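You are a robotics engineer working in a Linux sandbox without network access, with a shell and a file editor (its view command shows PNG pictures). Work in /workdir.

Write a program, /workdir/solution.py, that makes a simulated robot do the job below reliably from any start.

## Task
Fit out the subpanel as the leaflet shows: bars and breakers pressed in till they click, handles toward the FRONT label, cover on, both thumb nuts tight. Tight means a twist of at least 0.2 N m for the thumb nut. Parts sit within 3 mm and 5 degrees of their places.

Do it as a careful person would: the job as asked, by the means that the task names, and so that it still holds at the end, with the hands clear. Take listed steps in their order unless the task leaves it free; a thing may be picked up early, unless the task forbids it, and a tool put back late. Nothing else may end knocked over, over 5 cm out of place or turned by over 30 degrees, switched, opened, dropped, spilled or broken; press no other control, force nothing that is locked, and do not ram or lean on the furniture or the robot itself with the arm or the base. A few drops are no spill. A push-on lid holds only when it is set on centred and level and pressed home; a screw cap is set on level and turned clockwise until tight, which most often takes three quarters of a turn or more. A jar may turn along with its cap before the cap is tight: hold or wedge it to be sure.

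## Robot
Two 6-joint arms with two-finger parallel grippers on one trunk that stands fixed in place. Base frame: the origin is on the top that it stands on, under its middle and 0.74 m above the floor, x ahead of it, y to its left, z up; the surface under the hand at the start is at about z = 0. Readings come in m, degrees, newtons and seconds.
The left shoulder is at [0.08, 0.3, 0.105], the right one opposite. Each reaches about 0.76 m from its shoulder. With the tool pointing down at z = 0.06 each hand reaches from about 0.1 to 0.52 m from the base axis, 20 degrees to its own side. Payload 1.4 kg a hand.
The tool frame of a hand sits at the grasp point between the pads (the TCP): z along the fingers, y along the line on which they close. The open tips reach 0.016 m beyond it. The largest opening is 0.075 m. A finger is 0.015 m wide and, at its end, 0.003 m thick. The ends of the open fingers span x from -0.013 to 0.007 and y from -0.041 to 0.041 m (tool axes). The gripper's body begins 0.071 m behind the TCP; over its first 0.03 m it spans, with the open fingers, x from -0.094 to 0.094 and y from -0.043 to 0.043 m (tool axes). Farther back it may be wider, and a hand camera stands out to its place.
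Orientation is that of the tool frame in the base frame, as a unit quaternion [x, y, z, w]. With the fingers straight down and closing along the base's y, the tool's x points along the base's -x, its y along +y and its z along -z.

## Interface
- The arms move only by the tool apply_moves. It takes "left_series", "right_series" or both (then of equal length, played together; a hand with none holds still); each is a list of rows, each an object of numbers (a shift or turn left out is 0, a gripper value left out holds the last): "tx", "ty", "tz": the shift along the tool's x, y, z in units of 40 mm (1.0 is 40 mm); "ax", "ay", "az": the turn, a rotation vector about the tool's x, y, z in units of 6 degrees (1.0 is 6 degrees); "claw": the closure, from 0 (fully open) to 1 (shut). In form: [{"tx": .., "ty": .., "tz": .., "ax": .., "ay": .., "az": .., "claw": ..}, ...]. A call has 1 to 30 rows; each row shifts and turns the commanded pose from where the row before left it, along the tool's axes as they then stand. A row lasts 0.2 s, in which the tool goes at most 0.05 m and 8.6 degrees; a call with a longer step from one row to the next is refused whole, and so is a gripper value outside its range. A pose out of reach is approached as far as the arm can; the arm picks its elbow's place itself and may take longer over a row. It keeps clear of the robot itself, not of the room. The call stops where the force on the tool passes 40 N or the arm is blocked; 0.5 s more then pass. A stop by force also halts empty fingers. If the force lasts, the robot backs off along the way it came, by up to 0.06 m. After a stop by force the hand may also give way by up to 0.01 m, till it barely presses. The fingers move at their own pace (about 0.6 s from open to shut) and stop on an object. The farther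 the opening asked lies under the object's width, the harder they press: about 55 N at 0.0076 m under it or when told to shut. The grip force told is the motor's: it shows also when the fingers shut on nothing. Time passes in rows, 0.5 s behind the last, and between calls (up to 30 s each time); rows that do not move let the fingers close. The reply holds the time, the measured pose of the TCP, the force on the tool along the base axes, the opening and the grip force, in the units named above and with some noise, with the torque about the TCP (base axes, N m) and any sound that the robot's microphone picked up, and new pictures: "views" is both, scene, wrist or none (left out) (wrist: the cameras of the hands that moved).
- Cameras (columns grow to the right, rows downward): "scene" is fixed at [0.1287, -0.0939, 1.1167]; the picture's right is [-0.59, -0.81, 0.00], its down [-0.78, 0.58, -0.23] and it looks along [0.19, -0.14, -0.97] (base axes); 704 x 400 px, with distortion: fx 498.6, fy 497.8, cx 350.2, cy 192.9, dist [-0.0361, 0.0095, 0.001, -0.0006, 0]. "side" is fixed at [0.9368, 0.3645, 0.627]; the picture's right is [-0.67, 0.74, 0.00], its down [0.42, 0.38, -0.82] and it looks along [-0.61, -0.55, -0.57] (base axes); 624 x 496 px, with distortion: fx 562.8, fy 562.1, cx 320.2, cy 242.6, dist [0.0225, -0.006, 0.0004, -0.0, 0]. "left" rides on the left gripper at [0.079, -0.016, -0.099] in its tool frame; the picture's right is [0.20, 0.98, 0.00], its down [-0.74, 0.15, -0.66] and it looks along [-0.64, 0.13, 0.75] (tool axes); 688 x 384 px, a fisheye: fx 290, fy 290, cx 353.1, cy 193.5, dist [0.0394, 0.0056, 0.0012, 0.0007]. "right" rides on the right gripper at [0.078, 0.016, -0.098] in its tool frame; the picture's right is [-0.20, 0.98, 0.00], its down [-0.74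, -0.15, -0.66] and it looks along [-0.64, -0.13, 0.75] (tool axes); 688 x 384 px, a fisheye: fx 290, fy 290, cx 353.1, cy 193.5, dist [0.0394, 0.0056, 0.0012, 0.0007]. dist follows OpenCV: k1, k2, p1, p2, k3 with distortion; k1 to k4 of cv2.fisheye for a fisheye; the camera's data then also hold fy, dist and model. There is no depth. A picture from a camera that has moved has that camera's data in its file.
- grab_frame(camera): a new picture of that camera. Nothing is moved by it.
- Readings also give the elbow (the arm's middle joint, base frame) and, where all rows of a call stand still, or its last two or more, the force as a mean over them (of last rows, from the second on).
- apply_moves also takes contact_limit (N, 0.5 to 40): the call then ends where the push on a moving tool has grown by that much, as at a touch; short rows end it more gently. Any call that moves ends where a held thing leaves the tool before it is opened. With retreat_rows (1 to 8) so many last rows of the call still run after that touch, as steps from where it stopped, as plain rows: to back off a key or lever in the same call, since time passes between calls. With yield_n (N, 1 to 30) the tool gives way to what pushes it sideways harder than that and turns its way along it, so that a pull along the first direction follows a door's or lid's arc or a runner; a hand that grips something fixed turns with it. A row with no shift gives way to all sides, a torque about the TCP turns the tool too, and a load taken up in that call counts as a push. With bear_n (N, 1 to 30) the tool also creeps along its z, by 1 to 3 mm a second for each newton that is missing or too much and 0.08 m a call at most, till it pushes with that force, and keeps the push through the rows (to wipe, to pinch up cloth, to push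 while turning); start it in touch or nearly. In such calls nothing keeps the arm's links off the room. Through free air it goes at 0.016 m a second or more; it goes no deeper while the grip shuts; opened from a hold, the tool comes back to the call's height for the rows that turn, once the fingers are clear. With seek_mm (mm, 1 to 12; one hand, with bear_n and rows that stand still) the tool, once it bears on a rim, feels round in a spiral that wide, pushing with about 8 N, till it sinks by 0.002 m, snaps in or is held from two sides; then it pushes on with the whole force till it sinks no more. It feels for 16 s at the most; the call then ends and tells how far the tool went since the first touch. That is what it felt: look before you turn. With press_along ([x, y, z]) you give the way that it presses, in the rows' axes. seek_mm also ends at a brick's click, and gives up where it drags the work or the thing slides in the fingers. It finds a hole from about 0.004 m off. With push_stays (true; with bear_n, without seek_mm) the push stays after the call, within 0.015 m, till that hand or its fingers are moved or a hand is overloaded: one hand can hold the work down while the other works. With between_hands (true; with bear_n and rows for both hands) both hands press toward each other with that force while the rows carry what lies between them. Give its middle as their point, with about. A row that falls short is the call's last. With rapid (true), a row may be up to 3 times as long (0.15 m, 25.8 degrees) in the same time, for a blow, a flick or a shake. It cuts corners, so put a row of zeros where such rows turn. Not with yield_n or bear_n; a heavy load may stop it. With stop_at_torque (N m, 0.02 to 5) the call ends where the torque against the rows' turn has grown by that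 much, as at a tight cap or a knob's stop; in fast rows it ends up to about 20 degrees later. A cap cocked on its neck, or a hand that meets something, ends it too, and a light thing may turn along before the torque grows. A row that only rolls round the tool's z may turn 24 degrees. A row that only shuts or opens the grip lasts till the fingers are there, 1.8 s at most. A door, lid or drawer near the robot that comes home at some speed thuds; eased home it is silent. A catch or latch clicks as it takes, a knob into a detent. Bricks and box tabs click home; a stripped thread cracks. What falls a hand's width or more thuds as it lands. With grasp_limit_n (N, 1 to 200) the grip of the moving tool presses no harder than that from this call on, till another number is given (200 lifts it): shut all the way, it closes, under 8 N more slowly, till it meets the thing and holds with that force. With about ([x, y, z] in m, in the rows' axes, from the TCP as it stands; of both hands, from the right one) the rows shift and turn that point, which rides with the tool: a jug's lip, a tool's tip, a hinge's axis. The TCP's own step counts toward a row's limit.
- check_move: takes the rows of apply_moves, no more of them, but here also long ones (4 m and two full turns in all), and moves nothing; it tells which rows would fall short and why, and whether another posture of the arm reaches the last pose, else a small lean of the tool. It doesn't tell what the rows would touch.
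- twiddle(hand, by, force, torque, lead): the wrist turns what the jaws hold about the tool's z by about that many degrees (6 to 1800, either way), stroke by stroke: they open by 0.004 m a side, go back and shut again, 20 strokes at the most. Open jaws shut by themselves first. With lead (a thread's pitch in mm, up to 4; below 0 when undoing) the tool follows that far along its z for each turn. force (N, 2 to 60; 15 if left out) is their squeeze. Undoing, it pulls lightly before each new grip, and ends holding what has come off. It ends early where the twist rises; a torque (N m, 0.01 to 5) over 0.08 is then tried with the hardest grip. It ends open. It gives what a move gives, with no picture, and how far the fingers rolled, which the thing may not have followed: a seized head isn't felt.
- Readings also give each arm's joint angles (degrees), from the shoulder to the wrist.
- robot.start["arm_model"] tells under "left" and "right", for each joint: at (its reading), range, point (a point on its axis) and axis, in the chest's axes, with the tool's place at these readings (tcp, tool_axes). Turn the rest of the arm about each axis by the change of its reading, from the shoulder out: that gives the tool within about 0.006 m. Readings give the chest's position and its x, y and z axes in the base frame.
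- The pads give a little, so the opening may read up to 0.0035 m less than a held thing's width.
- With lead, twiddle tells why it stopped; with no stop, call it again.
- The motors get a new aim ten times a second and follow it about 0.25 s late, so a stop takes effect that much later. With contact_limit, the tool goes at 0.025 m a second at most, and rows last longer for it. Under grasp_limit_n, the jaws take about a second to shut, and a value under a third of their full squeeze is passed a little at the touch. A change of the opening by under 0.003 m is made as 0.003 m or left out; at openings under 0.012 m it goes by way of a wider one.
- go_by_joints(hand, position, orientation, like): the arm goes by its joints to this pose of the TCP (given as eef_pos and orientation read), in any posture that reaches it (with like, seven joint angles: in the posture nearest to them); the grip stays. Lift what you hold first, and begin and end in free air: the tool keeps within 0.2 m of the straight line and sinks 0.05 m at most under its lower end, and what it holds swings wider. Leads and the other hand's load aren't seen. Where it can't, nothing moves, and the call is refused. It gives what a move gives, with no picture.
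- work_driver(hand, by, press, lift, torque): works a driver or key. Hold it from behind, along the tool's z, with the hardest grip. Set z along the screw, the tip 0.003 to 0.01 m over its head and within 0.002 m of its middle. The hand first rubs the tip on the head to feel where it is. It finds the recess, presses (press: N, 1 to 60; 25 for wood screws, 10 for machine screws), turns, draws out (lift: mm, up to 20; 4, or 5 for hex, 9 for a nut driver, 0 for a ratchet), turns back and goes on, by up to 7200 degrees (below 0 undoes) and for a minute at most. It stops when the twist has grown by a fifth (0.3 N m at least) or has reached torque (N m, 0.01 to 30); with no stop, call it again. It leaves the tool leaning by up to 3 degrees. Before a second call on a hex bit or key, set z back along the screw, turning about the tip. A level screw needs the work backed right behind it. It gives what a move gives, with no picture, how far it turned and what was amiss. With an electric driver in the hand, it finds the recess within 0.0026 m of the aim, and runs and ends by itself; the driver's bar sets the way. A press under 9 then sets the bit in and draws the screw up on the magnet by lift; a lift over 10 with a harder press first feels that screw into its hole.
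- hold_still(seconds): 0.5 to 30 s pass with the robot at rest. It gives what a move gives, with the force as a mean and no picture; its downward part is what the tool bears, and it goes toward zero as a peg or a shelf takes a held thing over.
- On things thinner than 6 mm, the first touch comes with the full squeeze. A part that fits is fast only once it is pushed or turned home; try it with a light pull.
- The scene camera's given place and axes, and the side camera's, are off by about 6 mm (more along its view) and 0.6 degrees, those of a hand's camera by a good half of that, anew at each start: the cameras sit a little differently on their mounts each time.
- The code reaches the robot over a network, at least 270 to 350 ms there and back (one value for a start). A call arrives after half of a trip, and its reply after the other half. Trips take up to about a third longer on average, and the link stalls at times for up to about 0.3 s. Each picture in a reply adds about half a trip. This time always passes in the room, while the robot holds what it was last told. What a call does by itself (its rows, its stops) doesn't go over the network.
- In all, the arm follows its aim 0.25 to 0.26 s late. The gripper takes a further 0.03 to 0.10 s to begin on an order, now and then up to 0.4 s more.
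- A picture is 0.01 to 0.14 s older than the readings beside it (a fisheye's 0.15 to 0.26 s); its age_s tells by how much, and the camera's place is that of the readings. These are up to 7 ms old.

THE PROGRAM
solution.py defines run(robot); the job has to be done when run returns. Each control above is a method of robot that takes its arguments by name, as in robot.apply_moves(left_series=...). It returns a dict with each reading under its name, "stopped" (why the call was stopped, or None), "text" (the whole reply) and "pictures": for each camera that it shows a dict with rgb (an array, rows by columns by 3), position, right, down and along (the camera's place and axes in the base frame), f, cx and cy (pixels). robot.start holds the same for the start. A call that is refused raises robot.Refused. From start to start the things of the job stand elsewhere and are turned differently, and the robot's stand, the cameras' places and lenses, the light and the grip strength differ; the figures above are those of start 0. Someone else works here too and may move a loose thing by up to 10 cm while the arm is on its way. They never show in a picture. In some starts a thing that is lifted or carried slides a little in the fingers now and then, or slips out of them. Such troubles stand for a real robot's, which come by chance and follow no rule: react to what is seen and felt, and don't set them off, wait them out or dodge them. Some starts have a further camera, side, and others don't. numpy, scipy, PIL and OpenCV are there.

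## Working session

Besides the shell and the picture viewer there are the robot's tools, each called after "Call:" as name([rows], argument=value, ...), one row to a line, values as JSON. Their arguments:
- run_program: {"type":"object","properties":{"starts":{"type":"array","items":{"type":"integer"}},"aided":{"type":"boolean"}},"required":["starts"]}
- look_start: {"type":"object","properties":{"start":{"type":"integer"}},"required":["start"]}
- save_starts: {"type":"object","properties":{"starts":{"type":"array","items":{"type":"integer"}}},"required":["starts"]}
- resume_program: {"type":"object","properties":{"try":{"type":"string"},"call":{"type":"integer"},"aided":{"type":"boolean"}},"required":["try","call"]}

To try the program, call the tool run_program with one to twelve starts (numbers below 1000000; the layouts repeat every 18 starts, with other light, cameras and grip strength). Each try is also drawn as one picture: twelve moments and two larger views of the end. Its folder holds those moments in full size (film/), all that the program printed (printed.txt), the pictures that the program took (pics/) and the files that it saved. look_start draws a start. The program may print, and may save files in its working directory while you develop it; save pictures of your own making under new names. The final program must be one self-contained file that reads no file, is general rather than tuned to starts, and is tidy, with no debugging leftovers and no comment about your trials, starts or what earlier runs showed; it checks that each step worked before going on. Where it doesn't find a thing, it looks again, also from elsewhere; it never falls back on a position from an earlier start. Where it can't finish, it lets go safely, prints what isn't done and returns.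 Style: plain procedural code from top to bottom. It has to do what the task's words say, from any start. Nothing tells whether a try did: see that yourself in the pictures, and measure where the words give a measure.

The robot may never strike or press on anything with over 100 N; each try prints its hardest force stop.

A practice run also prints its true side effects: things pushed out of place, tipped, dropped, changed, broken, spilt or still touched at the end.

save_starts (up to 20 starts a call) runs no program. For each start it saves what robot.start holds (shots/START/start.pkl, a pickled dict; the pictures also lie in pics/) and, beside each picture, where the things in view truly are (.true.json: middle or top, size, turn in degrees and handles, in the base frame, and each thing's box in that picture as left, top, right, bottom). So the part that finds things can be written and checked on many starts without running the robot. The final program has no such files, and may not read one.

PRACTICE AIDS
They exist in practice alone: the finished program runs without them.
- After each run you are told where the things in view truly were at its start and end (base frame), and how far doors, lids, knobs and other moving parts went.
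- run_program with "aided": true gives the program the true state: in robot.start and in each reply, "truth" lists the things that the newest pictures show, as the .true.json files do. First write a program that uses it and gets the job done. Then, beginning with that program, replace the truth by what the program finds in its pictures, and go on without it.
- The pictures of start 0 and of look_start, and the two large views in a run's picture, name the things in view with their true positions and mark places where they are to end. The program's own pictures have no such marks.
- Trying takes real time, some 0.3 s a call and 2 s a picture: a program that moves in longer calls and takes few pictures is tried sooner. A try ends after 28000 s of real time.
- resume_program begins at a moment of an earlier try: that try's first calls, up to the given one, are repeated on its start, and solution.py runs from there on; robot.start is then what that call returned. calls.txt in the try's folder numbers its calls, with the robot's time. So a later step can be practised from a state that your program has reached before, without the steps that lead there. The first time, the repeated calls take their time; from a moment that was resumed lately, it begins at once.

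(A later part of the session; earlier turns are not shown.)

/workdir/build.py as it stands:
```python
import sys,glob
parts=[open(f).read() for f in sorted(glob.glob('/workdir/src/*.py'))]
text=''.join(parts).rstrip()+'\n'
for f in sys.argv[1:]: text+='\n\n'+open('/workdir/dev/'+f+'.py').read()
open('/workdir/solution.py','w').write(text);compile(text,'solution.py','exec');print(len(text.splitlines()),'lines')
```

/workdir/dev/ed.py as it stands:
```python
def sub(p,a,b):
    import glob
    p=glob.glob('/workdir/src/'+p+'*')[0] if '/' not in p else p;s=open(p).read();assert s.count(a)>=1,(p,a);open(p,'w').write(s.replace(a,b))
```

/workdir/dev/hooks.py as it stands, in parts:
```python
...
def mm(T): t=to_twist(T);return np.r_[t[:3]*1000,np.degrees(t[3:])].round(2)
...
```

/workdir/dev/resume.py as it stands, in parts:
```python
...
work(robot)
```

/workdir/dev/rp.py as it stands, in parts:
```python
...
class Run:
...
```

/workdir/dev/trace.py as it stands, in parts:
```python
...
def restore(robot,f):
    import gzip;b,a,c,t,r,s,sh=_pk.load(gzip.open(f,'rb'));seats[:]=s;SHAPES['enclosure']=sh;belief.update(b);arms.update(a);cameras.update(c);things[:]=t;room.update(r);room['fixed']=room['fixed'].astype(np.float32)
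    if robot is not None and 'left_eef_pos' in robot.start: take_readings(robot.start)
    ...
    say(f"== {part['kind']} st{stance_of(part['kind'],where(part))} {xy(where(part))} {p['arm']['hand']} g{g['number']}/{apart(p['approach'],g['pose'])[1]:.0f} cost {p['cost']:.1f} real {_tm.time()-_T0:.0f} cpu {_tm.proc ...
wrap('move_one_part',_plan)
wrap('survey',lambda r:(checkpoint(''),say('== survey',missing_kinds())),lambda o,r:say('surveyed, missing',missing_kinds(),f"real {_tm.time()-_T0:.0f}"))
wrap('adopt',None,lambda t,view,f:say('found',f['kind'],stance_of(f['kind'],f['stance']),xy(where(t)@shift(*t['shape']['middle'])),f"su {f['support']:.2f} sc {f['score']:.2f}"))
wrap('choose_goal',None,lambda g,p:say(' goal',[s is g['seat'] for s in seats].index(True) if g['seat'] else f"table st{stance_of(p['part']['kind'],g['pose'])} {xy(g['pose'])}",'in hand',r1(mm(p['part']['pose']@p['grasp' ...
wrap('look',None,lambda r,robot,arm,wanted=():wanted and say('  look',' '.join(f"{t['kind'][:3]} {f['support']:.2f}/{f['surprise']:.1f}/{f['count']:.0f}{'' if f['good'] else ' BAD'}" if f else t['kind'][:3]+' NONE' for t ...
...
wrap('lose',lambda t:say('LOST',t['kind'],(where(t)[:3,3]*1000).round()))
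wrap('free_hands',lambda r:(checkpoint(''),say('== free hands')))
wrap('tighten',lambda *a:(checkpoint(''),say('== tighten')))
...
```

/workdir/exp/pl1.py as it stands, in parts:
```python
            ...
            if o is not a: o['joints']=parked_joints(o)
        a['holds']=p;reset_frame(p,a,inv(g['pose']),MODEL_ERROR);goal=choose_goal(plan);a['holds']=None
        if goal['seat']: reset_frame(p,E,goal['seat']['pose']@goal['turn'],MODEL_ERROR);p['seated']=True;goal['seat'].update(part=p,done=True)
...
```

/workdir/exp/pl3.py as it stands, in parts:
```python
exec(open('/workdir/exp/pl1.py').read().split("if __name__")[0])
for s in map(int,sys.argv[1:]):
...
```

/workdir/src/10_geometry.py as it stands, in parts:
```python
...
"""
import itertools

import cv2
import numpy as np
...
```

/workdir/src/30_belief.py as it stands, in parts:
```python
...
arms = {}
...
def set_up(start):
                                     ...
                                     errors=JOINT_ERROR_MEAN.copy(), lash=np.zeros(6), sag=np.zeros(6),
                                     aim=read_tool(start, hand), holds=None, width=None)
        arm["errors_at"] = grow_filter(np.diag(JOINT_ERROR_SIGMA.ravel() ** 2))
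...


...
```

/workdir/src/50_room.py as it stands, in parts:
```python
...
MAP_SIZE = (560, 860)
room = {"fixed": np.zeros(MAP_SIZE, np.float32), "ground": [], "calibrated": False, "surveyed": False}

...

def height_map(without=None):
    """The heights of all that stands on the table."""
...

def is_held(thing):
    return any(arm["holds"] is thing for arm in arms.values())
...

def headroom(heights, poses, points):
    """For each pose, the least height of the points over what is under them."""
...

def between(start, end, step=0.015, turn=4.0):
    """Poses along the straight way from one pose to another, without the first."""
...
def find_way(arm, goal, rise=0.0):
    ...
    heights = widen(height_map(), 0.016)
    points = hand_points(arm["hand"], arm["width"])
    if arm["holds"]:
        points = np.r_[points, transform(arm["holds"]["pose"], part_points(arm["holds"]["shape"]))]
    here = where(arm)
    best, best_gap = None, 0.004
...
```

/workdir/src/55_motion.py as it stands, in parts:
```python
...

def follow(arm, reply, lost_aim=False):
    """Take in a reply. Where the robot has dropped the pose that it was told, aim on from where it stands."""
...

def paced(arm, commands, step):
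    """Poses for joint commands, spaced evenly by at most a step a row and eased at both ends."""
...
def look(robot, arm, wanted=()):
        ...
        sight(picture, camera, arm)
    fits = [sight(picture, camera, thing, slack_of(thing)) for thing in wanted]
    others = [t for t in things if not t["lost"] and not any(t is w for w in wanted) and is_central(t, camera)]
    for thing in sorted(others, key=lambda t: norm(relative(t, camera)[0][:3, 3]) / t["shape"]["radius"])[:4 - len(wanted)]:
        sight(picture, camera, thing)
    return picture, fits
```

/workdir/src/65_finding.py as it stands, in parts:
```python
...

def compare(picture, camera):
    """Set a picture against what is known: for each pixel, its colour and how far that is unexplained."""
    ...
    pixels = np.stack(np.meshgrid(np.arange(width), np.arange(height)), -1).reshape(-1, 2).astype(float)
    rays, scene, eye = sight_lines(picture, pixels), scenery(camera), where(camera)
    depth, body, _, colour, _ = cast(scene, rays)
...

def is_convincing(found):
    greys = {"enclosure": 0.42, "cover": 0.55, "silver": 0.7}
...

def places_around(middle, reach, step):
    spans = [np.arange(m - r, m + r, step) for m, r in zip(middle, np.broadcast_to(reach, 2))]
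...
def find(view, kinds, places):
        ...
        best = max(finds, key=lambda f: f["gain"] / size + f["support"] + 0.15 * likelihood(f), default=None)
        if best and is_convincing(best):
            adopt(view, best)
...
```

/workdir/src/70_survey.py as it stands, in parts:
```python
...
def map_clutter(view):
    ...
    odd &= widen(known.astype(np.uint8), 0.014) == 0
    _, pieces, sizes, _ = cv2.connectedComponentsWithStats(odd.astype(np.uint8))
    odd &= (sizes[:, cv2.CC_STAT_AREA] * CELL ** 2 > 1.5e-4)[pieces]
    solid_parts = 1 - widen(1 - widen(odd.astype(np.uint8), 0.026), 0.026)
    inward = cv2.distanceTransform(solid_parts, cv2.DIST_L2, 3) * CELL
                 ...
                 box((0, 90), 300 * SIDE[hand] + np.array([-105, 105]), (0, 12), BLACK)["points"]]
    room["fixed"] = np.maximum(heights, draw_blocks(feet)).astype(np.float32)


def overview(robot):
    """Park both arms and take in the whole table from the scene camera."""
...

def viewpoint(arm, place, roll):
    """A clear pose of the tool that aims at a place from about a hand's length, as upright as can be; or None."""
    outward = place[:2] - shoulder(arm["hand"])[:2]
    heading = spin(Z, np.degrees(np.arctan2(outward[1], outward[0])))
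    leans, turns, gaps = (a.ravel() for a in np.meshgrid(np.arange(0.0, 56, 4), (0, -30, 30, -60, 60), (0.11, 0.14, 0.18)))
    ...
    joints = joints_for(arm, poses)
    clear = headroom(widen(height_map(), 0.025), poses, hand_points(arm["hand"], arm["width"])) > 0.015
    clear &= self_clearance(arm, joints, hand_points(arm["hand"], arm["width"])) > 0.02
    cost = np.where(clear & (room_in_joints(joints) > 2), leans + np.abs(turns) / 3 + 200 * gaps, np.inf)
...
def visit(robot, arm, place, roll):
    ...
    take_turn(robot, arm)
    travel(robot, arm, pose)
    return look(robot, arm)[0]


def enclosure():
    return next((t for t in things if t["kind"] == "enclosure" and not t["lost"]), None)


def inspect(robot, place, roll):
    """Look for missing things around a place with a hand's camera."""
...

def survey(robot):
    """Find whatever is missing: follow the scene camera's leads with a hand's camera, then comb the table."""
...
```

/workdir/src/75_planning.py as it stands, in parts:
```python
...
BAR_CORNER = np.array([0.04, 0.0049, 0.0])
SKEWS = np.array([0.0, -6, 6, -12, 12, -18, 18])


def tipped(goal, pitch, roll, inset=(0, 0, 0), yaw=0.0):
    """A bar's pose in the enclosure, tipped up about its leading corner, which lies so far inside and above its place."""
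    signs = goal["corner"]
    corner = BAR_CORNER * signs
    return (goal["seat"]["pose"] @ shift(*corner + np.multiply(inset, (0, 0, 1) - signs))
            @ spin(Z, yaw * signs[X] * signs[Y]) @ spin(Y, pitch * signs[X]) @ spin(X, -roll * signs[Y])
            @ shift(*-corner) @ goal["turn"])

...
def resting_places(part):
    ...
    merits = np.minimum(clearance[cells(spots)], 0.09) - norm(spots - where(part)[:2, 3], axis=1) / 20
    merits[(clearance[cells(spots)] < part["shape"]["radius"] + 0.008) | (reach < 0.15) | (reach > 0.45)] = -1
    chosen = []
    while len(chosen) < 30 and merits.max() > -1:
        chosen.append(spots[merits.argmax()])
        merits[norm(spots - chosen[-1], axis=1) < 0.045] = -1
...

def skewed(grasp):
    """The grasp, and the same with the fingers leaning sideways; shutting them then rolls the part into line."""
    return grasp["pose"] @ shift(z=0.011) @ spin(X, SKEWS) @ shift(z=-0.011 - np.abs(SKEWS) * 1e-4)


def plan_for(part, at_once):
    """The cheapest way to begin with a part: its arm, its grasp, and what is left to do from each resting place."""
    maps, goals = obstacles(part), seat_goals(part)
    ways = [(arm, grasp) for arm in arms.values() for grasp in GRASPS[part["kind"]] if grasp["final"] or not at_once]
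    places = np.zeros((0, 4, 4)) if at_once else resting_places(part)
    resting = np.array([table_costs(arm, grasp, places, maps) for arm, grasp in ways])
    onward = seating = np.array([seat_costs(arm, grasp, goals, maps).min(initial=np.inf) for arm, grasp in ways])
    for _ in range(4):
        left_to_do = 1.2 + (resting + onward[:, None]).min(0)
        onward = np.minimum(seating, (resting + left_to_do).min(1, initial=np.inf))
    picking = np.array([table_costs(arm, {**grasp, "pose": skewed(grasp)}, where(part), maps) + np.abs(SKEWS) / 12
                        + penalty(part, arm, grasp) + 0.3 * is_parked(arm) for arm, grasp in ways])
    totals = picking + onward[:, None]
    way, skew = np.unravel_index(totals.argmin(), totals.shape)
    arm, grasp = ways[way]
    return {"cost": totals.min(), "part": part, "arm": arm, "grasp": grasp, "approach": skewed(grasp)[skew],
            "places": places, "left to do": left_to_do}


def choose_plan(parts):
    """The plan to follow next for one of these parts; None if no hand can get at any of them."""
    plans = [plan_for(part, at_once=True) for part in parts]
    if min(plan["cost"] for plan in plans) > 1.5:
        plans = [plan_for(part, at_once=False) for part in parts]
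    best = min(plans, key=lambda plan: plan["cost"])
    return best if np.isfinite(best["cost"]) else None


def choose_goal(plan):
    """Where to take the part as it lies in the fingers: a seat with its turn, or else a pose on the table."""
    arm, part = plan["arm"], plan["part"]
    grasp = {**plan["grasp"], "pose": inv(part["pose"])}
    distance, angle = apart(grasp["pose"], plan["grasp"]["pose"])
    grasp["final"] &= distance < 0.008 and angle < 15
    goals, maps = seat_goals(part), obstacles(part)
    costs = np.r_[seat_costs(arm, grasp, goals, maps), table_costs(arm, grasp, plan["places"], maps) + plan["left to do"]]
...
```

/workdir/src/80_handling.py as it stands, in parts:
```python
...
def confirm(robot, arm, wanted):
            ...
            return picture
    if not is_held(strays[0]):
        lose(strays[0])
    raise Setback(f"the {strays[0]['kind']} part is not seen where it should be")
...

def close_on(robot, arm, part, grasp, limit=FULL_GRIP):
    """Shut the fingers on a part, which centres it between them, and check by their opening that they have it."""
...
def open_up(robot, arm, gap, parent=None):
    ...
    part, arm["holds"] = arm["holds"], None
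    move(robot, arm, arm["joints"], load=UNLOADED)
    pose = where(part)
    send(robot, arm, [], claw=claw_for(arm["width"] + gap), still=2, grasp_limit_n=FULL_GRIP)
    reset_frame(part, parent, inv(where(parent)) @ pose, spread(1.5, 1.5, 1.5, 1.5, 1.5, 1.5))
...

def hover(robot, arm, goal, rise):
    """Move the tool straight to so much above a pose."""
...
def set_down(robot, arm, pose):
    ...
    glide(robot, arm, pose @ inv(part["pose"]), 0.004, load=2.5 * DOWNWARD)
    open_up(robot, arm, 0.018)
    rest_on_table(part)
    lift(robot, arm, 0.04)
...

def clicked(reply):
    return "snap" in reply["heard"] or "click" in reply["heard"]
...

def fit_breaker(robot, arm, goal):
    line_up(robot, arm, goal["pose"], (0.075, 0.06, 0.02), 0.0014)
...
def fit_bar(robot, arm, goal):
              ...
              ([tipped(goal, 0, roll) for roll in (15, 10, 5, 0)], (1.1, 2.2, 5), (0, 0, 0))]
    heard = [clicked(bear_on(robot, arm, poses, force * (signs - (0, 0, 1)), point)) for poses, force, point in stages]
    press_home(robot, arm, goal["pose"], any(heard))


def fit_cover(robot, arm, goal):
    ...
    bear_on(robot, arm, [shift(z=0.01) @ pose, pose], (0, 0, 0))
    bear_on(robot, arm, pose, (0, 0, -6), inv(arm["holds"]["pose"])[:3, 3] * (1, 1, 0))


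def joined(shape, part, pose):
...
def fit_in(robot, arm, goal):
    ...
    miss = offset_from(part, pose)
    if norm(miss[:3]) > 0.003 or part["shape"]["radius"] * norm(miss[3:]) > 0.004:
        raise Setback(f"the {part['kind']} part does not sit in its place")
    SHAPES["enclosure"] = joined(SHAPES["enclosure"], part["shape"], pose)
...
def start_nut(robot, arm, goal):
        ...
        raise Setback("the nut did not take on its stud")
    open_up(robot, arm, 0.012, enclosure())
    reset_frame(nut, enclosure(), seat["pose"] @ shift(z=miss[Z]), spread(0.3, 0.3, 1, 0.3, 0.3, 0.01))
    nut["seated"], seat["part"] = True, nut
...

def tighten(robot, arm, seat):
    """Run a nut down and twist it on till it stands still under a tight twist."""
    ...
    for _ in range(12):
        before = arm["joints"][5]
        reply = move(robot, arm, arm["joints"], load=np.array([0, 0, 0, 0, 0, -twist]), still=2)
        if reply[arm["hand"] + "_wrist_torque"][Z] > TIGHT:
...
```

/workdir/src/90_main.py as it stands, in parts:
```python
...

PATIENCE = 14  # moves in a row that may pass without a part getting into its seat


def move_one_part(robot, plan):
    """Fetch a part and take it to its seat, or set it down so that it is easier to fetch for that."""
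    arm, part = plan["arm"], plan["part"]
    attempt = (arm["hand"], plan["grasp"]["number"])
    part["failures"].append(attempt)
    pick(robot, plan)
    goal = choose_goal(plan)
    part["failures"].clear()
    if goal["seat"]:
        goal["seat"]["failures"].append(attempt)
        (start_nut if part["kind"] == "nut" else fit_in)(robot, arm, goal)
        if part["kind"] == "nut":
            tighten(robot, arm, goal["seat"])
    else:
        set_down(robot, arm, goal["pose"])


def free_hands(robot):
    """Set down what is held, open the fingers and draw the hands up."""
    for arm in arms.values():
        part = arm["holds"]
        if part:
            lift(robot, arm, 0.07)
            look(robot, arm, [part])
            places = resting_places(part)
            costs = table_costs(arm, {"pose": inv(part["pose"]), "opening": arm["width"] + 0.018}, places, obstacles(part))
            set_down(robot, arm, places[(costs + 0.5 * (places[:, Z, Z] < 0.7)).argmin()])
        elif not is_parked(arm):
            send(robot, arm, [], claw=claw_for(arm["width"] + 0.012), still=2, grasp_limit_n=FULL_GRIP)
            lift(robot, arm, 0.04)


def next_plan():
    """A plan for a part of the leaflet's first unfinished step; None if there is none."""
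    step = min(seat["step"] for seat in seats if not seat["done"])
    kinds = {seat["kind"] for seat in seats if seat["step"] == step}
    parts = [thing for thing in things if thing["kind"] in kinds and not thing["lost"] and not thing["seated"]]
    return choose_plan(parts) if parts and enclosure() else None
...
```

View /workdir/v/m1.png

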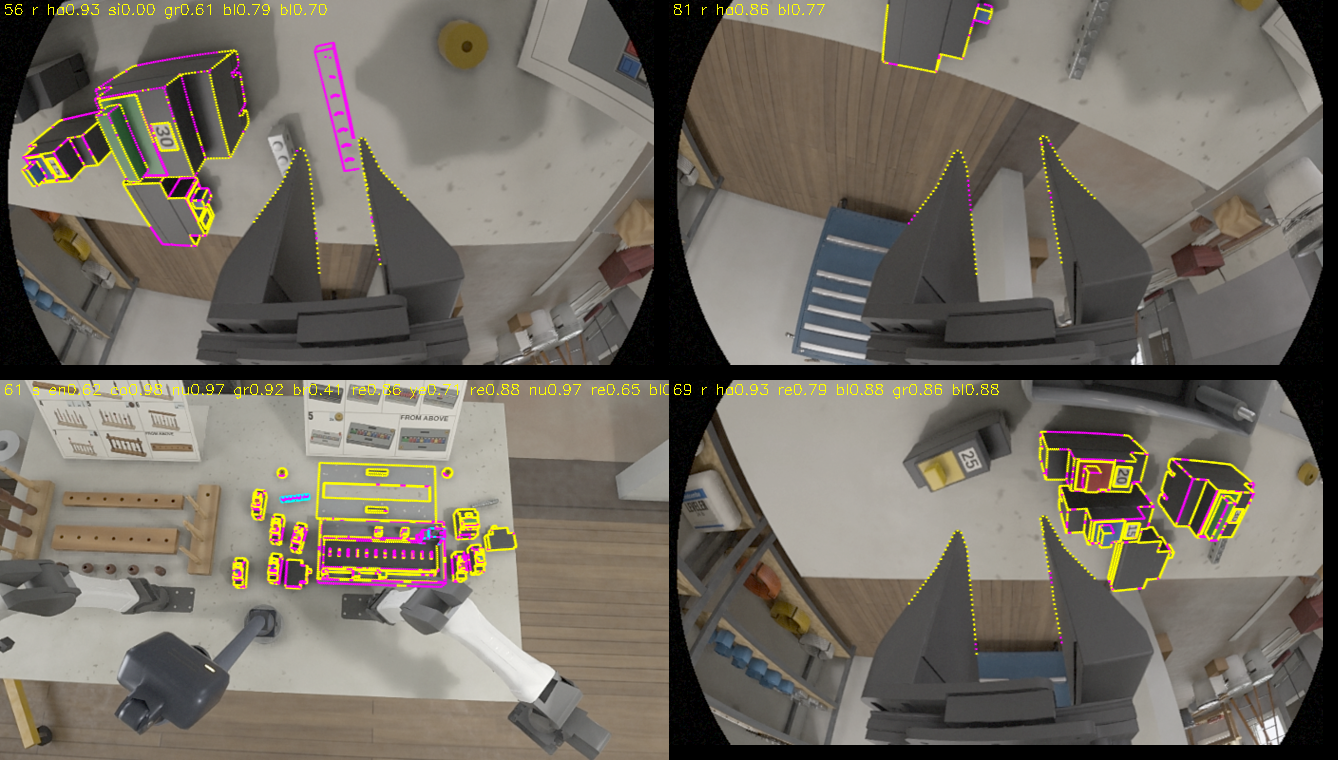

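```bash
cd /workdir; cp -r src /tmp/src_022; cat > /tmp/e.py <<'EOF'
exec(open('/workdir/dev/ed.py').read())
def between(p,a,b,new):
    import glob
    p=glob.glob('/workdir/src/'+p+'*')[0];s=open(p).read();i=s.index(a);j=s.index(b,i) if b else len(s);open(p,'w').write(s[:i]+new+s[j:])
# ---- room
between('50_','def height_map','def is_held','''def map_things(without=None):
    """The heights of the known things."""
    blocks = []
    for thing in things:
        if thing is not without and not thing["lost"] and not is_held(thing):
            pose = where(thing)
            blocks += [transform(pose, s["points"]) for s in thing["shape"]["solids"]]
    return draw_blocks(blocks)


def height_map(without=None):
    """The heights of all that stands on the table."""
    return np.maximum(room["fixed"], map_things(without))


''')
sub('50_','"ground": [], ','"ground": [], "in vain": [], ')
# ---- motion
between('55_','def follow','def paced','''def follow(arm, reply):
    """Take in a reply. Where the robot has dropped the pose that it was told, aim on from where it stands."""
    take_readings(reply)
    if reply["stopped"]:
        arm["aim"] = read_tool(reply, arm["hand"])
    elif "out of reach" in reply["text"]:
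        arm["aim"] = forward(arm["hand"], arm["joints"] + arm["sag"])
    for sound in re.findall("snap|click|pop", " ".join(re.findall("heard:.*", reply["text"]))):
        arm["latched"] = sound != "pop"
    if arm["holds"] and arm["width"] < 0.5 * arm["grasp"]["width"]:
        lose(arm["holds"])
        raise Setback("a part has slipped out of the fingers")


def send(robot, arm, aims, claw=None, still=0, **options):
    """Command the tool through these poses, one row each. Returns the last reply."""
    rows = []
    for aim in [*aims, *[aims[-1] if len(aims) else arm["aim"]] * still]:
        twist = to_twist(inv(arm["aim"]) @ aim)
        rows.append(dict(zip(("tx", "ty", "tz", "ax", "ay", "az"),
                             map(float, np.r_[twist[:3] / 0.04, np.degrees(twist[3:]) / 6]))))
        arm["aim"] = aim
    if claw is not None:
        rows[0]["claw"] = claw
    while rows:
        now, rows = rows[:30], rows[30:]
        reply = robot.apply_moves(**{arm["hand"] + "_series": now}, **options)
        follow(arm, reply)
        if reply["stopped"] or "out of reach" in reply["text"]:
            break
    return reply


''')
sub('10_','import itertools\n','import itertools\nimport re\n')
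sub('30_','holds=None, width=None','holds=None, grasp=None, latched=False, width=None')
sub('55_','''    fits = [sight(picture, camera, thing, slack_of(thing)) for thing in wanted]
''','''    fits = [sight(picture, camera, thing, slack_of(thing)) for thing in wanted]
    fits = [fit if not fit or fit["good"] else sight(picture, camera, thing, 12 * slack_of(thing))
            for thing, fit in zip(wanted, fits)]
''')
# ---- finding
between('65_','def is_convincing','def places_around','''def is_convincing(view, found):
    """Whether a find fits well enough, the better the odder its stance, and stands clear of the known things."""
    shape, pose = found["shape"], levelled(view["eye"] @ found["pose"], found["stance"])
    needed = {"enclosure": 0.42, "cover": 0.55, "silver": 0.7}.get(found["kind"], 0.66) + 0.12 * (likelihood(found) == 0)
    if found["kind"] in ("enclosure", "cover", "silver"):
        coloured = found["wrong"].mean() < 0.35
    else:
        coloured = found["gain"] > 0.4 * found["telling"]
    core = 0.7 * shape["points"] + 0.3 * shape["middle"]
    under = map_things()[cells(transform(pose, core))]
    return found["support"] > needed and coloured and np.mean(under > 0.004) < 0.25


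def identify(view, kind, pose):
    """Breakers differ only on top: the colour, and the turn from this pose in the camera, that suit the picture best."""
    options = [(kind, 0)] + [(other, turn) for other in PAINT for turn in (0, 180)
                             if kind in PAINT and (other == "green") == (kind == "green")]
    gains = []
    for other, turn in options:
        pixels, _, colour, _ = cover_up(view, SHAPES[other], pose @ spin(Z, turn))
        gains.append((view["odd"][pixels] - misfit(view["seen"][pixels], colour)).sum())
    gains[0] += 5 + 0.005 * len(pixels)
    return options[np.argmax(gains)]


def adopt(view, found):
    """Add a find to the known things, set flat on the table, and mark its pixels as explained."""
    kind, turn = identify(view, found["kind"], found["pose"])
    pose = levelled(view["eye"] @ found["pose"], found["stance"]) @ spin(Z, turn)
    thing = next((t for t in things if t["kind"] == kind and t["lost"] and not t["seated"]), None)
    if thing is None:
        thing = new_frame(None, pose, MODEL_ERROR, kind=kind, shape=SHAPES[kind], lost=True, seated=False, failures=[])
        things.append(thing)
    reset_frame(thing, None, pose, on_table(pose, 8, 0.01 if is_round(kind, pose) else 3))
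    for other in things:
        other["lost"] &= other is not thing and not (other["parent"] is thing and other["seated"])
    room["ground"].append(pose[:2, 3])
    sight(view["picture"], view["camera"], thing)
    view["scene"] = scenery(view["camera"])
    for key, values in (("odd", found["wrong"]), ("depth", found["depth"]), ("body", len(things) + 1)):
        view[key][found["pixels"]] = values
    view["merits"] = {}
    return thing


def loose_parts():
    return [t for t in things if not t["lost"] and not t["seated"] and t["kind"] != "enclosure"]


def missing_kinds():
    """A kind for each thing of the job whose place is not known."""
    kinds = [seat["kind"] for seat in seats if not seat["part"]] + ["enclosure"] * (not enclosure())
    for part in loose_parts():
        if part["kind"] in kinds:
            kinds.remove(part["kind"])
    return kinds


def enclosure():
    return next((t for t in things if t["kind"] == "enclosure" and not t["lost"]), None)


''')
sub('65_','is_convincing(best)','is_convincing(view, best)')
sub('65_','def compare(picture, camera):','def compare(picture, camera, without=()):')
sub('65_','sight_lines(picture, pixels), scenery(camera), where(camera)','sight_lines(picture, pixels), scenery(camera, without), where(camera)')
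# ---- survey
sub('70_','''def enclosure():
    return next((t for t in things if t["kind"] == "enclosure" and not t["lost"]), None)


''','')
sub('70_','''    _, pieces, sizes, _ = cv2.connectedComponentsWithStats(odd.astype(np.uint8))
    odd &= (sizes[:, cv2.CC_STAT_AREA] * CELL ** 2 > 1.5e-4)[pieces]
''','''    _, pieces, sizes, _ = cv2.connectedComponentsWithStats(odd.astype(np.uint8))
    odd &= (sizes[:, cv2.CC_STAT_AREA] * CELL ** 2 > 1.5e-4)[pieces]
''')
sub('70_','''    room["fixed"] = np.maximum(heights, draw_blocks(feet)).astype(np.float32)
''','''    room["fixed"] = np.maximum(heights, draw_blocks(feet)).astype(np.float32)
    _, _, sizes, middles = cv2.connectedComponentsWithStats(solid_parts)
    view["specks"] = MAP_CORNER + CELL * middles[sizes[:, 2:4].max(1) * CELL < 0.13, ::-1]
''')
sub('70_','''    travel(robot, arm, pose)
    return look''','''    travel(robot, arm, pose, claw=None if arm["holds"] else 0.0)
    return look''')
sub('70_','''def viewpoint(arm, place, roll):
    """A clear pose of the tool that aims at a place from about a hand's length, as upright as can be; or None."""
''','''def viewpoint(arm, place, roll):
    """A clear pose of the tool that aims at a place from about a hand's length, as upright as can be; or None."""
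    points = load_points(arm, 0.075)
''')
sub('70_','poses, hand_points(arm["hand"], arm["width"])) > 0.015','poses, points) > 0.015')
sub('70_','joints, hand_points(arm["hand"], arm["width"])) > 0.02','joints, points) > 0.02')
sub('50_','''    points = hand_points(arm["hand"], arm["width"])
    if arm["holds"]:
        points = np.r_[points, transform(arm["holds"]["pose"], part_points(arm["holds"]["shape"]))]
    here''','''    points = load_points(arm, arm["width"])
    here''')
sub('50_','def headroom(','''def load_points(arm, width):
    """Points, in the tool frame, on a hand and on what it holds."""
    part = arm["holds"]
    held = transform(part["pose"], part_points(part["shape"])) if part else np.zeros((0, 3))
    return np.r_[hand_points(arm["hand"], width), held]


def headroom(''')
between('70_','def survey',None,'''def list_leads(view, comb):
    """Places worth a look, the likeliest first, each with the kind expected there or None.

    They are where the scene picture suggests a missing thing, where one was lost and, to comb the table, everywhere.
    """
    middle = where(enclosure())[:2, 3] if enclosure() else np.array([0.3, -0.1])
    guesses = all_guesses(view, missing_kinds(), places_around((0.33, 0), (0.28, 0.7), 0.005))
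    last_seen = [(where(t)[:2, 3], t["kind"]) for t in things if t["lost"] and not t["seated"]]
    leads = [(g["pose"][:2, 3], g["kind"], g["score"]) for g in guesses]
    leads += [(place, None, 1.0) for place in view["specks"]] + [(place, kind, 0.2) for place, kind in last_seen]
    if comb:
        leads += [(place, None, 0.8 * ~view["shown"][pixel_numbers(view, [[*place, 0.0]])[0]])
                  for place in places_around(middle + (0.05, 0.06), (0.19, 0.42), 0.125)]
    doubts = [3 * max(norm(place - middle), 0.33) - score - any(norm(place - p) < 0.13 for p, _ in last_seen)
              + 0.5 * sum(norm(place - p) < 0.07 for p in room["in vain"]) for place, _, score in leads]
    return [leads[k][:2] for k in np.argsort(doubts)]


def survey(robot):
    """Find whatever is missing: follow the scene camera's leads with a hand's camera, then comb the table."""
    for part in loose_parts():
        part["lost"] = not is_held(part) and not any(s["kind"] == part["kind"] and not s["part"] for s in seats)
    view = overview(robot)
    if enclosure() and not room["calibrated"]:
        calibrate(robot)
        room["calibrated"] = True
    for attempt, roll in enumerate((0, 60, -60)):
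        if not missing_kinds():
            break
        visited = []
        for place, kind in list_leads(view, comb=attempt > 0):
            missing, known = missing_kinds(), [where(part)[:2, 3] for part in loose_parts()]
            fresh = all(norm(place - p) > 0.07 for p in visited) and all(norm(place - p) > 0.03 for p in known)
            if fresh and len(visited) < 10 + 8 * attempt and (kind in missing if kind else missing):
                inspect(robot, place, roll)
                visited.append(place)
                if missing_kinds() == missing:
                    room["in vain"].append(place)
        view = overview(robot)
    room["surveyed"] = True


''')
# ---- planning
between('75_','def skewed',None,'''def skewed(grasp):
    """The grasp, and the same with the fingers leaning sideways, which reaches farther."""
    return grasp["pose"] @ PINCH @ spin(X, SKEWS) @ shift(z=-np.abs(SKEWS) * 1e-4) @ inv(PINCH)


def is_thin(grasp):
    """Whether shutting the fingers rolls a part into line with them."""
    return grasp["width"] < 0.02


def prospects(part, maps, at_once):
    """What is left to do with a part: from each way of holding it, with or without a stop, and from each resting place."""
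    goals = seat_goals(part)
    ways = [(arm, grasp) for arm in arms.values() for grasp in GRASPS[part["kind"]] if grasp["final"] or not at_once]
    places = np.zeros((0, 4, 4)) if at_once else resting_places(part)
    resting = np.array([table_costs(arm, grasp, places, maps) for arm, grasp in ways])
    onward = seating = np.array([seat_costs(arm, grasp, goals, maps).min(initial=np.inf) for arm, grasp in ways])
    for _ in range(4):
        from_places = STOP_COST + (resting + onward[:, None]).min(0)
        stopping = (resting + from_places).min(1, initial=np.inf)
        onward = np.minimum(seating, stopping)
    return {"ways": ways, "seating": seating, "stopping": stopping, "places": places, "from places": from_places}


def plan_for(part, at_once):
    """The cheapest way to begin with a part: its arm, its grasp, and how the fingers lean."""
    maps = obstacles(part)
    ahead = prospects(part, maps, at_once)
    totals = []
    for (arm, grasp), seating, stopping in zip(ahead["ways"], ahead["seating"], ahead["stopping"]):
        straight = (is_thin(grasp) | (np.abs(SKEWS) < 10)) & is_due(part)
        totals.append(table_costs(arm, {**grasp, "pose": skewed(grasp)}, where(part), maps) + np.abs(SKEWS) / 12
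                      + penalty(part, arm, grasp) + 0.3 * is_parked(arm) + np.where(straight, min(seating, stopping), stopping))
    way, skew = np.unravel_index(np.argmin(totals), np.shape(totals))
    arm, grasp = ahead["ways"][way]
    return {"cost": np.min(totals), "part": part, "arm": arm, "grasp": grasp, "approach": skewed(grasp)[skew]}


def choose_plan(parts):
    """The plan to follow next for one of these parts; None if no hand can get at any of them."""
    for at_once, limit in ((True, STOP_COST + 0.3), (False, np.inf)):
        best = min((plan_for(part, at_once) for part in parts), key=lambda plan: plan["cost"], default=None)
        if best and best["cost"] < limit:
            return best
    return None


def grasp_in_use(arm):
    """The grasp as the part truly lies in the fingers; it is final only if it is close to one that is."""
    pose = inv(arm["holds"]["pose"])
    misses = [np.hypot(*np.divide(apart(pose, grasp["pose"]), (0.008, 14))) for grasp in GRASPS[arm["holds"]["kind"]]]
    nearest = GRASPS[arm["holds"]["kind"]][np.argmin(misses)]
    return {**nearest, "pose": pose, "final": nearest["final"] and min(misses) < 1}


def choose_goal(arm):
    """Where to take the held part: a seat with its turn, or else a pose on the table."""
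    part, grasp = arm["holds"], grasp_in_use(arm)
    goals, maps = seat_goals(part) if is_due(part) else [], obstacles(part)
    costs = seat_costs(arm, grasp, goals, maps)
    if costs.min(initial=np.inf) > STOP_COST:
        ahead = prospects(part, maps, at_once=False)
        stops = table_costs(arm, grasp, ahead["places"], maps) + np.minimum(ahead["from places"], 50)
        goals += [{"seat": None, "pose": place} for place in ahead["places"]]
        costs = np.r_[costs, stops]
    return goals[costs.argmin()] if np.isfinite(costs.min(initial=np.inf)) else {"seat": None, "pose": part["taken from"]}


''')
sub('75_','SKEWS = np.array([0.0, -6, 6, -12, 12, -18, 18])\n','''SKEWS = np.array([0.0, -6, 6, -12, 12, -18, 18])
PINCH = shift(z=0.011)  # where the fingertips bear, in the tool frame
STOP_COST = 1.2


def is_due(part):
    """Whether a part belongs to the leaflet's first unfinished step."""
    step = min(seat["step"] for seat in seats if not seat["done"])
    return any(seat["kind"] == part["kind"] and seat["step"] == step for seat in seats)
''')
sub('75_','''    merits[(clearance[cells(spots)] < part["shape"]["radius"] + 0.008) | (reach < 0.15) | (reach > 0.45)] = -1
''','''    merits[(clearance[cells(spots)] < part["shape"]["radius"] + 0.008) | (reach < 0.15) | (reach > 0.45)] = -1
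    for other in loose_parts():
        merits[(norm(spots - where(other)[:2, 3], axis=1) < 0.13) & is_due(other) & (not is_due(part))] = -1
''')
# ---- handling
between('80_','def close_on','def hover','''def close_on(robot, arm, part, grasp):
    """Shut the fingers on a part, which centres it between them, and check by their opening that they have it."""
    send(robot, arm, [], claw=1.0, still=2, grasp_limit_n=FULL_GRIP)
    if not -0.005 < arm["width"] - grasp["width"] < 0.004:
        raise Setback(f"the fingers did not close on the {part['kind']} part as they should")
    twist = to_twist(inv(where(arm) @ PINCH) @ where(part) @ grasp["pose"] @ PINCH)
    pose = PINCH @ from_twist(twist * (1, 0, 1, not is_thin(grasp), 1, 0)) @ inv(grasp["pose"] @ PINCH)
    part["taken from"] = where(part)
    reset_frame(part, arm, pose, about_tcp(pose, 1.5, 0.4, 1.5, 1.5 + abs(np.degrees(twist[3])) / 3, 2, 0.4))
    arm.update(holds=part, grasp=grasp, latched=False)


def open_up(robot, arm, gap, parent=None):
    """Let go; the part then rests on the table, or in its parent."""
    part, arm["holds"] = arm["holds"], None
    reset_frame(part, parent, inv(where(parent)) @ where(part), spread(1.5, 1.5, 1.5, 1.5, 1.5, 1.5))
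    send(robot, arm, [], claw=claw_for(arm["width"] + gap), still=2, grasp_limit_n=FULL_GRIP)


def recognise(picture, camera, part):
    """Make sure, from close by, of a breaker's colour and of the way its handle points."""
    kind, turn = identify(compare(picture, camera, [part]), part["kind"], relative(part, camera)[0])
    if (kind, turn) != (part["kind"], 0):
        pose = where(part) @ spin(Z, turn)
        part.update(kind=kind, shape=SHAPES[kind])
        reset_frame(part, None, pose, on_table(pose, 3, 3))
        raise Setback("a breaker is not of the colour, or not the way round, that it seemed")


def pick(robot, plan):
    """Fetch a part as planned, looking at it from above, from near by and in the fingers."""
    arm, part, grasp = plan["arm"], plan["part"], plan["grasp"]
    part["failures"].append((arm["hand"], grasp["number"]))
    take_turn(robot, arm)
    goal = where(part) @ plan["approach"]
    clear = -headroom(widen(height_map(), 0.012), goal[None], hand_points(arm["hand"], grasp["opening"]))[0] + 0.012
    travel(robot, arm, goal, max(clear, 0.045), claw=claw_for(grasp["opening"]), grasp_limit_n=FULL_GRIP)
    picture = confirm(robot, arm, [part])
    if part["kind"] in PAINT:
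        recognise(picture, cameras[arm["hand"]], part)
    for rise in (0.04, 0.018)[int(clear < 0.06):]:
        hover(robot, arm, where(part) @ plan["approach"], rise)
        confirm(robot, arm, [part])
    settle_on(robot, arm, where(part) @ plan["approach"])
    close_on(robot, arm, part, grasp)
    lift(robot, arm, 0.03)
    confirm(robot, arm, [part])
    part["failures"].clear()


''')
sub('80_','''    open_up(robot, arm, 0.018)
''','''    move(robot, arm, arm["joints"], load=UNLOADED)
    open_up(robot, arm, 0.018)
''')
between('80_','def clicked','def fit_breaker','''def press_home(robot, arm, pose):
    """Push the held part into its seat, harder and harder, till it has clicked in and stays so as the push eases."""
    for force in (12, 22, 30, 37, 48):
        bear_on(robot, arm, pose, (0, 0, -force))
        if arm["latched"]:
            bear_on(robot, arm, pose, (0, 0, -6))
        if arm["latched"]:
            return
    raise Setback(f"the {arm['holds']['kind']} part did not click in")


''')
sub('80_','''    heard = [clicked(bear_on(robot, arm, poses, force * (signs - (0, 0, 1)), point)) for poses, force, point in stages]
    press_home(robot, arm, goal["pose"], any(heard))
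''','''    for poses, force, point in stages:
        bear_on(robot, arm, poses, force * (signs - (0, 0, 1)), point)
    press_home(robot, arm, goal["pose"])
''')
sub('80_','''    bear_on(robot, arm, pose, (0, 0, -6), inv(arm["holds"]["pose"])[:3, 3] * (1, 1, 0))
''','''    bear_on(robot, arm, pose, (0, 0, -6), inv(arm["holds"]["pose"])[:3, 3] * (1, 1, 0))
    move(robot, arm, arm["joints"], load=UNLOADED)
''')
sub('80_','''    if norm(miss[:3]) > 0.003 or part["shape"]["radius"] * norm(miss[3:]) > 0.004:
''','''    astray = max(norm(miss[:3]) / 0.003, part["shape"]["radius"] * norm(miss[3:]) / 0.004) > 1
    if astray if seat["kind"] == "cover" else not arm["latched"]:
''')
sub('80_','''    open_up(robot, arm, 0.012, enclosure())
''','''    move(robot, arm, arm["joints"], load=UNLOADED)
    open_up(robot, arm, 0.012, enclosure())
''')
sub('80_','''        before = arm["joints"][5]
''','')
sub('80_','''def tighten(robot, arm, seat):''','''def return_to_nut(robot, seat):
    """Bring the open fingers of the nearer arm round a nut that is on its stud. Returns that arm."""
    nut = seat["part"]
    arm = min(arms.values(), key=lambda a: abs(norm(where(nut)[:2, 3] - shoulder(a["hand"])[:2]) - 0.27))
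    take_turn(robot, arm)
    for rise in (0.04, 0.018):
        joints = around_stud(arm, seat, nut["pose"][Z, 3] - seat["pose"][Z, 3], 0, 0)[0]
        travel(robot, arm, tool_at(arm, joints), rise, claw=claw_for(0.04), grasp_limit_n=FULL_GRIP)
        confirm(robot, arm, [nut, enclosure()])
    settle_on(robot, arm, tool_at(arm, around_stud(arm, seat, nut["pose"][Z, 3] - seat["pose"][Z, 3], 0, 0)[0]))
    return arm


def tighten(robot, arm, seat):''')
sub('80_','''    if not is_held(strays[0]):
        lose(strays[0])''','''    if not is_held(strays[0]) and not strays[0]["seated"]:
        lose(strays[0])''')
between('90_','PATIENCE',None,'''PATIENCE = 14  # moves in a row that may pass without a part getting into its seat


def next_plan():
    """A plan for a part that is due or, if no hand can get at one, for a part that stands in the way; or None."""
    due = [part for part in loose_parts() if is_due(part)]
    others = [part for part in loose_parts() if not is_due(part) and part["kind"] != "cover"]
    near = [part for part in others if any(apart(where(part), where(d))[0] < 0.11 for d in due)]
    return choose_plan(due) or choose_plan(near)


def deliver(robot, arm):
    """Take the held part to its seat, or set it down so that it is easier to fetch for that."""
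    goal = choose_goal(arm)
    if not goal["seat"]:
        set_down(robot, arm, goal["pose"])
        return
    goal["seat"]["failures"].append((arm["hand"], grasp_in_use(arm)["number"]))
    if goal["seat"]["kind"] == "nut":
        start_nut(robot, arm, goal)
        tighten(robot, arm, goal["seat"])
    else:
        fit_in(robot, arm, goal)


def advance(robot):
    """Do the next thing that the job needs."""
    if not room["surveyed"] or not enclosure():
        survey(robot)
    if not enclosure():
        raise Setback("the enclosure is not found")
    loose_nuts = [seat for seat in seats if seat["part"] and not seat["done"]]
    if loose_nuts:
        tighten(robot, return_to_nut(robot, loose_nuts[0]), loose_nuts[0])
        return
    if not any(arm["holds"] for arm in arms.values()):
        plan = next_plan()
        if plan is None:
            for part in loose_parts():
                part["lost"] = is_due(part)
            room["surveyed"] = False
            raise Setback("no part that is due is found within reach")
        pick(robot, plan)
    deliver(robot, next(arm for arm in arms.values() if arm["holds"]))


def draw_back(robot):
    """Get the hands clear of whatever they were working on."""
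    for arm in arms.values():
        if not is_parked(arm):
            move(robot, arm, arm["joints"], load=UNLOADED)
            if not arm["holds"]:
                send(robot, arm, [], claw=claw_for(arm["width"] + 0.012), still=2, grasp_limit_n=FULL_GRIP)
            lift(robot, arm, max(0.02, 0.13 - where(arm)[Z, 3]))
            if arm["holds"]:
                look(robot, arm, [arm["holds"]])


def attempt(robot, action, *arguments):
    """Carry out an action and tell whether it went through."""
    try:
        action(robot, *arguments)
    except (Setback, robot.Refused) as trouble:
        print("Setback:", trouble)
        return False
    return True


def work(robot):
    idle = 0
    while idle < PATIENCE and not all(seat["done"] for seat in seats):
        done = sum(seat["done"] for seat in seats)
        if not attempt(robot, advance):
            attempt(robot, draw_back)
        idle = 0 if sum(seat["done"] for seat in seats) > done else idle + 1


def run(robot):
    set_up(robot.start)
    seats[:] = list_seats()
    room["fixed"] = np.full(MAP_SIZE, UNSEEN_HEIGHT, np.float32)
    for hand, arm in arms.items():
        sight(robot.start["pictures"][hand], cameras[hand], arm)
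    work(robot)
    for arm in arms.values():
        if arm["holds"]:
            attempt(robot, set_down, arm, arm["holds"]["taken from"])
        attempt(robot, park, arm)
    undone = [seat["kind"] for seat in seats if not seat["done"]]
    print("Not done: " + ", ".join(undone) if undone else "The subpanel is fitted out.")
''')
T='/workdir/dev/trace.py'
sub(T,"wrap('move_one_part',_plan)","wrap('pick',_plan)")
sub(T,"""lambda g,p:say(' goal',[s is g['seat'] for s in seats].index(True) if g['seat'] else f"table st{stance_of(p['part']['kind'],g['pose'])} {xy(g['pose'])}",'in hand',r1(mm(p['part']['pose']@p['grasp']['pose']))))""","""lambda g,a:(checkpoint(''),say(' goal',[s is g['seat'] for s in seats].index(True) if g['seat'] else f"table st{stance_of(a['holds']['kind'],g['pose'])} {xy(g['pose'])}",'in hand',r1(mm(a['holds']['pose']@a['grasp']['pose'])))))""")
sub(T,"wrap('free_hands',lambda r:(checkpoint(''),say('== free hands')))","wrap('draw_back',lambda r:(checkpoint(''),say('== draw back')))\nwrap('inspect',lambda r,p,roll:say('  inspect',(p*1000).round(),roll))")
sub(T,"say('found',f['kind'],stance_of(f['kind'],f['stance'])","say('found',f['kind'],t['kind'],stance_of(f['kind'],f['stance']),stance_of(t['kind'],where(t))")
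sub(T,"room['fixed']=room['fixed'].astype(np.float32)","room['fixed']=room['fixed'].astype(np.float32);[a.setdefault('latched',False) for a in arms.values()]")
sub('/workdir/exp/pl1.py',"goal=choose_goal(plan)","p['taken from']=tool@inv(g['pose']);goal=choose_goal(a)")
EOF
python /tmp/e.py && python - <<'EOF'
s=open('/tmp/e.py').read();i=s.index('def between');j=s.index('# ---- room')
open('/workdir/dev/ed.py','a').write(s[i:j])
EOF
cat > exp/id1.py <<'EOF'
exec(open('/workdir/dev/rp.py').read())
R=Run('22:0',380)
for cp,n in ((121,123),(143,145),(165,167),(284,286),(324,326),(341,343),(357,359)):
    R.goto(cp);pic=R.upto(n);cam=cameras['right']
    part=min([t for t in things if t['kind'] in PAINT],key=lambda t:norm(where(t)[:2,3]-where(arms['right'])[:2,3]))
    sight(pic,cam,part,slack_of(part));t0=time.time();view=compare(pic,cam,[part]);pose=relative(part,cam)[0]
    G=[]
    for k in ('red','blue','yellow') if part['kind']!='green' else ('green',):
        for turn in (0,180):
            px,_,col,_=cover_up(view,SHAPES[k],pose@spin(Z,turn));G.append(round((view['odd'][px]-misfit(view['seen'][px],col)).sum()))
    print(n,part['kind'],identify(view,part['kind'],pose),np.array(G)-max(G),len(px),round(time.time()-t0,1))
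EOF
OMP_NUM_THREADS=1 python exp/id1.py; OMP_NUM_THREADS=1 python exp/pl1.py 0 4 15
```

```text
123 blue ('blue', 0) [-1244 -1869     0 -1327 -1244 -1869] 6756 0.5
145 red ('red', 0) [    0 -1268 -1204 -1774 -1204 -1774] 6806 0.5
167 yellow ('yellow', 0) [-1277 -1891 -1277 -1891     0 -1323] 6978 0.4
286 green ('green', 0) [    0 -2638] 9716 0.3
326 blue ('blue', 180) [-220 -107 -220    0 -220 -107] 12462 0.5
343 blue ('blue', 180) [-2337 -1595 -1661     0 -2337 -1595] 7968 0.6
359 blue ('blue', 180) [-1890 -1270 -1325     0 -1890 -1270] 7005 0.5
0 22 32 cover yaw 0 br0R:1.1 si0R:1.1 bl0R:0.0 bl0R:0.0 re0R:0.0 ye0R:0.0 ye0R:0.6 re0R:1.2 gr0R>0:1.5 gr0R:0.3 bl1L>0:2.3 bl0R:0.3 re2L>0:2.4 re0R:0.4 bl2R>2:3.2 bl2R>0:2.0 bl0R:0.0 re2L>2:3.6 re2L>0:2.1 re0R:0.4 co0R:0.0 nu0L:1.2
4 16 4 cover yaw 0 si0R:0.7 br1R>4:3.4 br4R:1.4 bl0R:0.0 re0R:0.1 re0R:0.1 ye0R:0.1 re0R:0.1 bl0R:0.1 bl0R:0.2 ye0R:0.2 re0R:0.2 bl0R:0.5 gr0R:0.8 co0R:0.1 nu0R:0.3
15 19 14 cover yaw 0 si0R:0.5 br0L:2.1 bl0R:0.4 re0R:0.1 ye0R:0.2 re0R:0.2 bl0R:0.4 ye0R:0.5 bl0R:0.6 re0R:0.6 gr0R>0:1.3 gr0R:0.1 re1L>0:2.6 re0R:0.6 bl2R>2:3.6 bl2R>0:2.4 bl0R:0.4 co0R:0.2 nu0R:0.0
```

```bash
cd /workdir; sed -i 's/gains\[0\] += 5 + 0.005/gains[0] += 5 + 0.002/' src/65_finding.py; python build.py hooks trace; (nohup sh -c 'for i in 1 2 3 4 5 6; do sleep 200; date; free -m | head -2; top -b -n 2 -d 5 | tail -n 40 | grep -E "Cpu|python" | head -8; done' > /tmp/mon.txt 2>&1 &)
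```

```text
2168 lines
```

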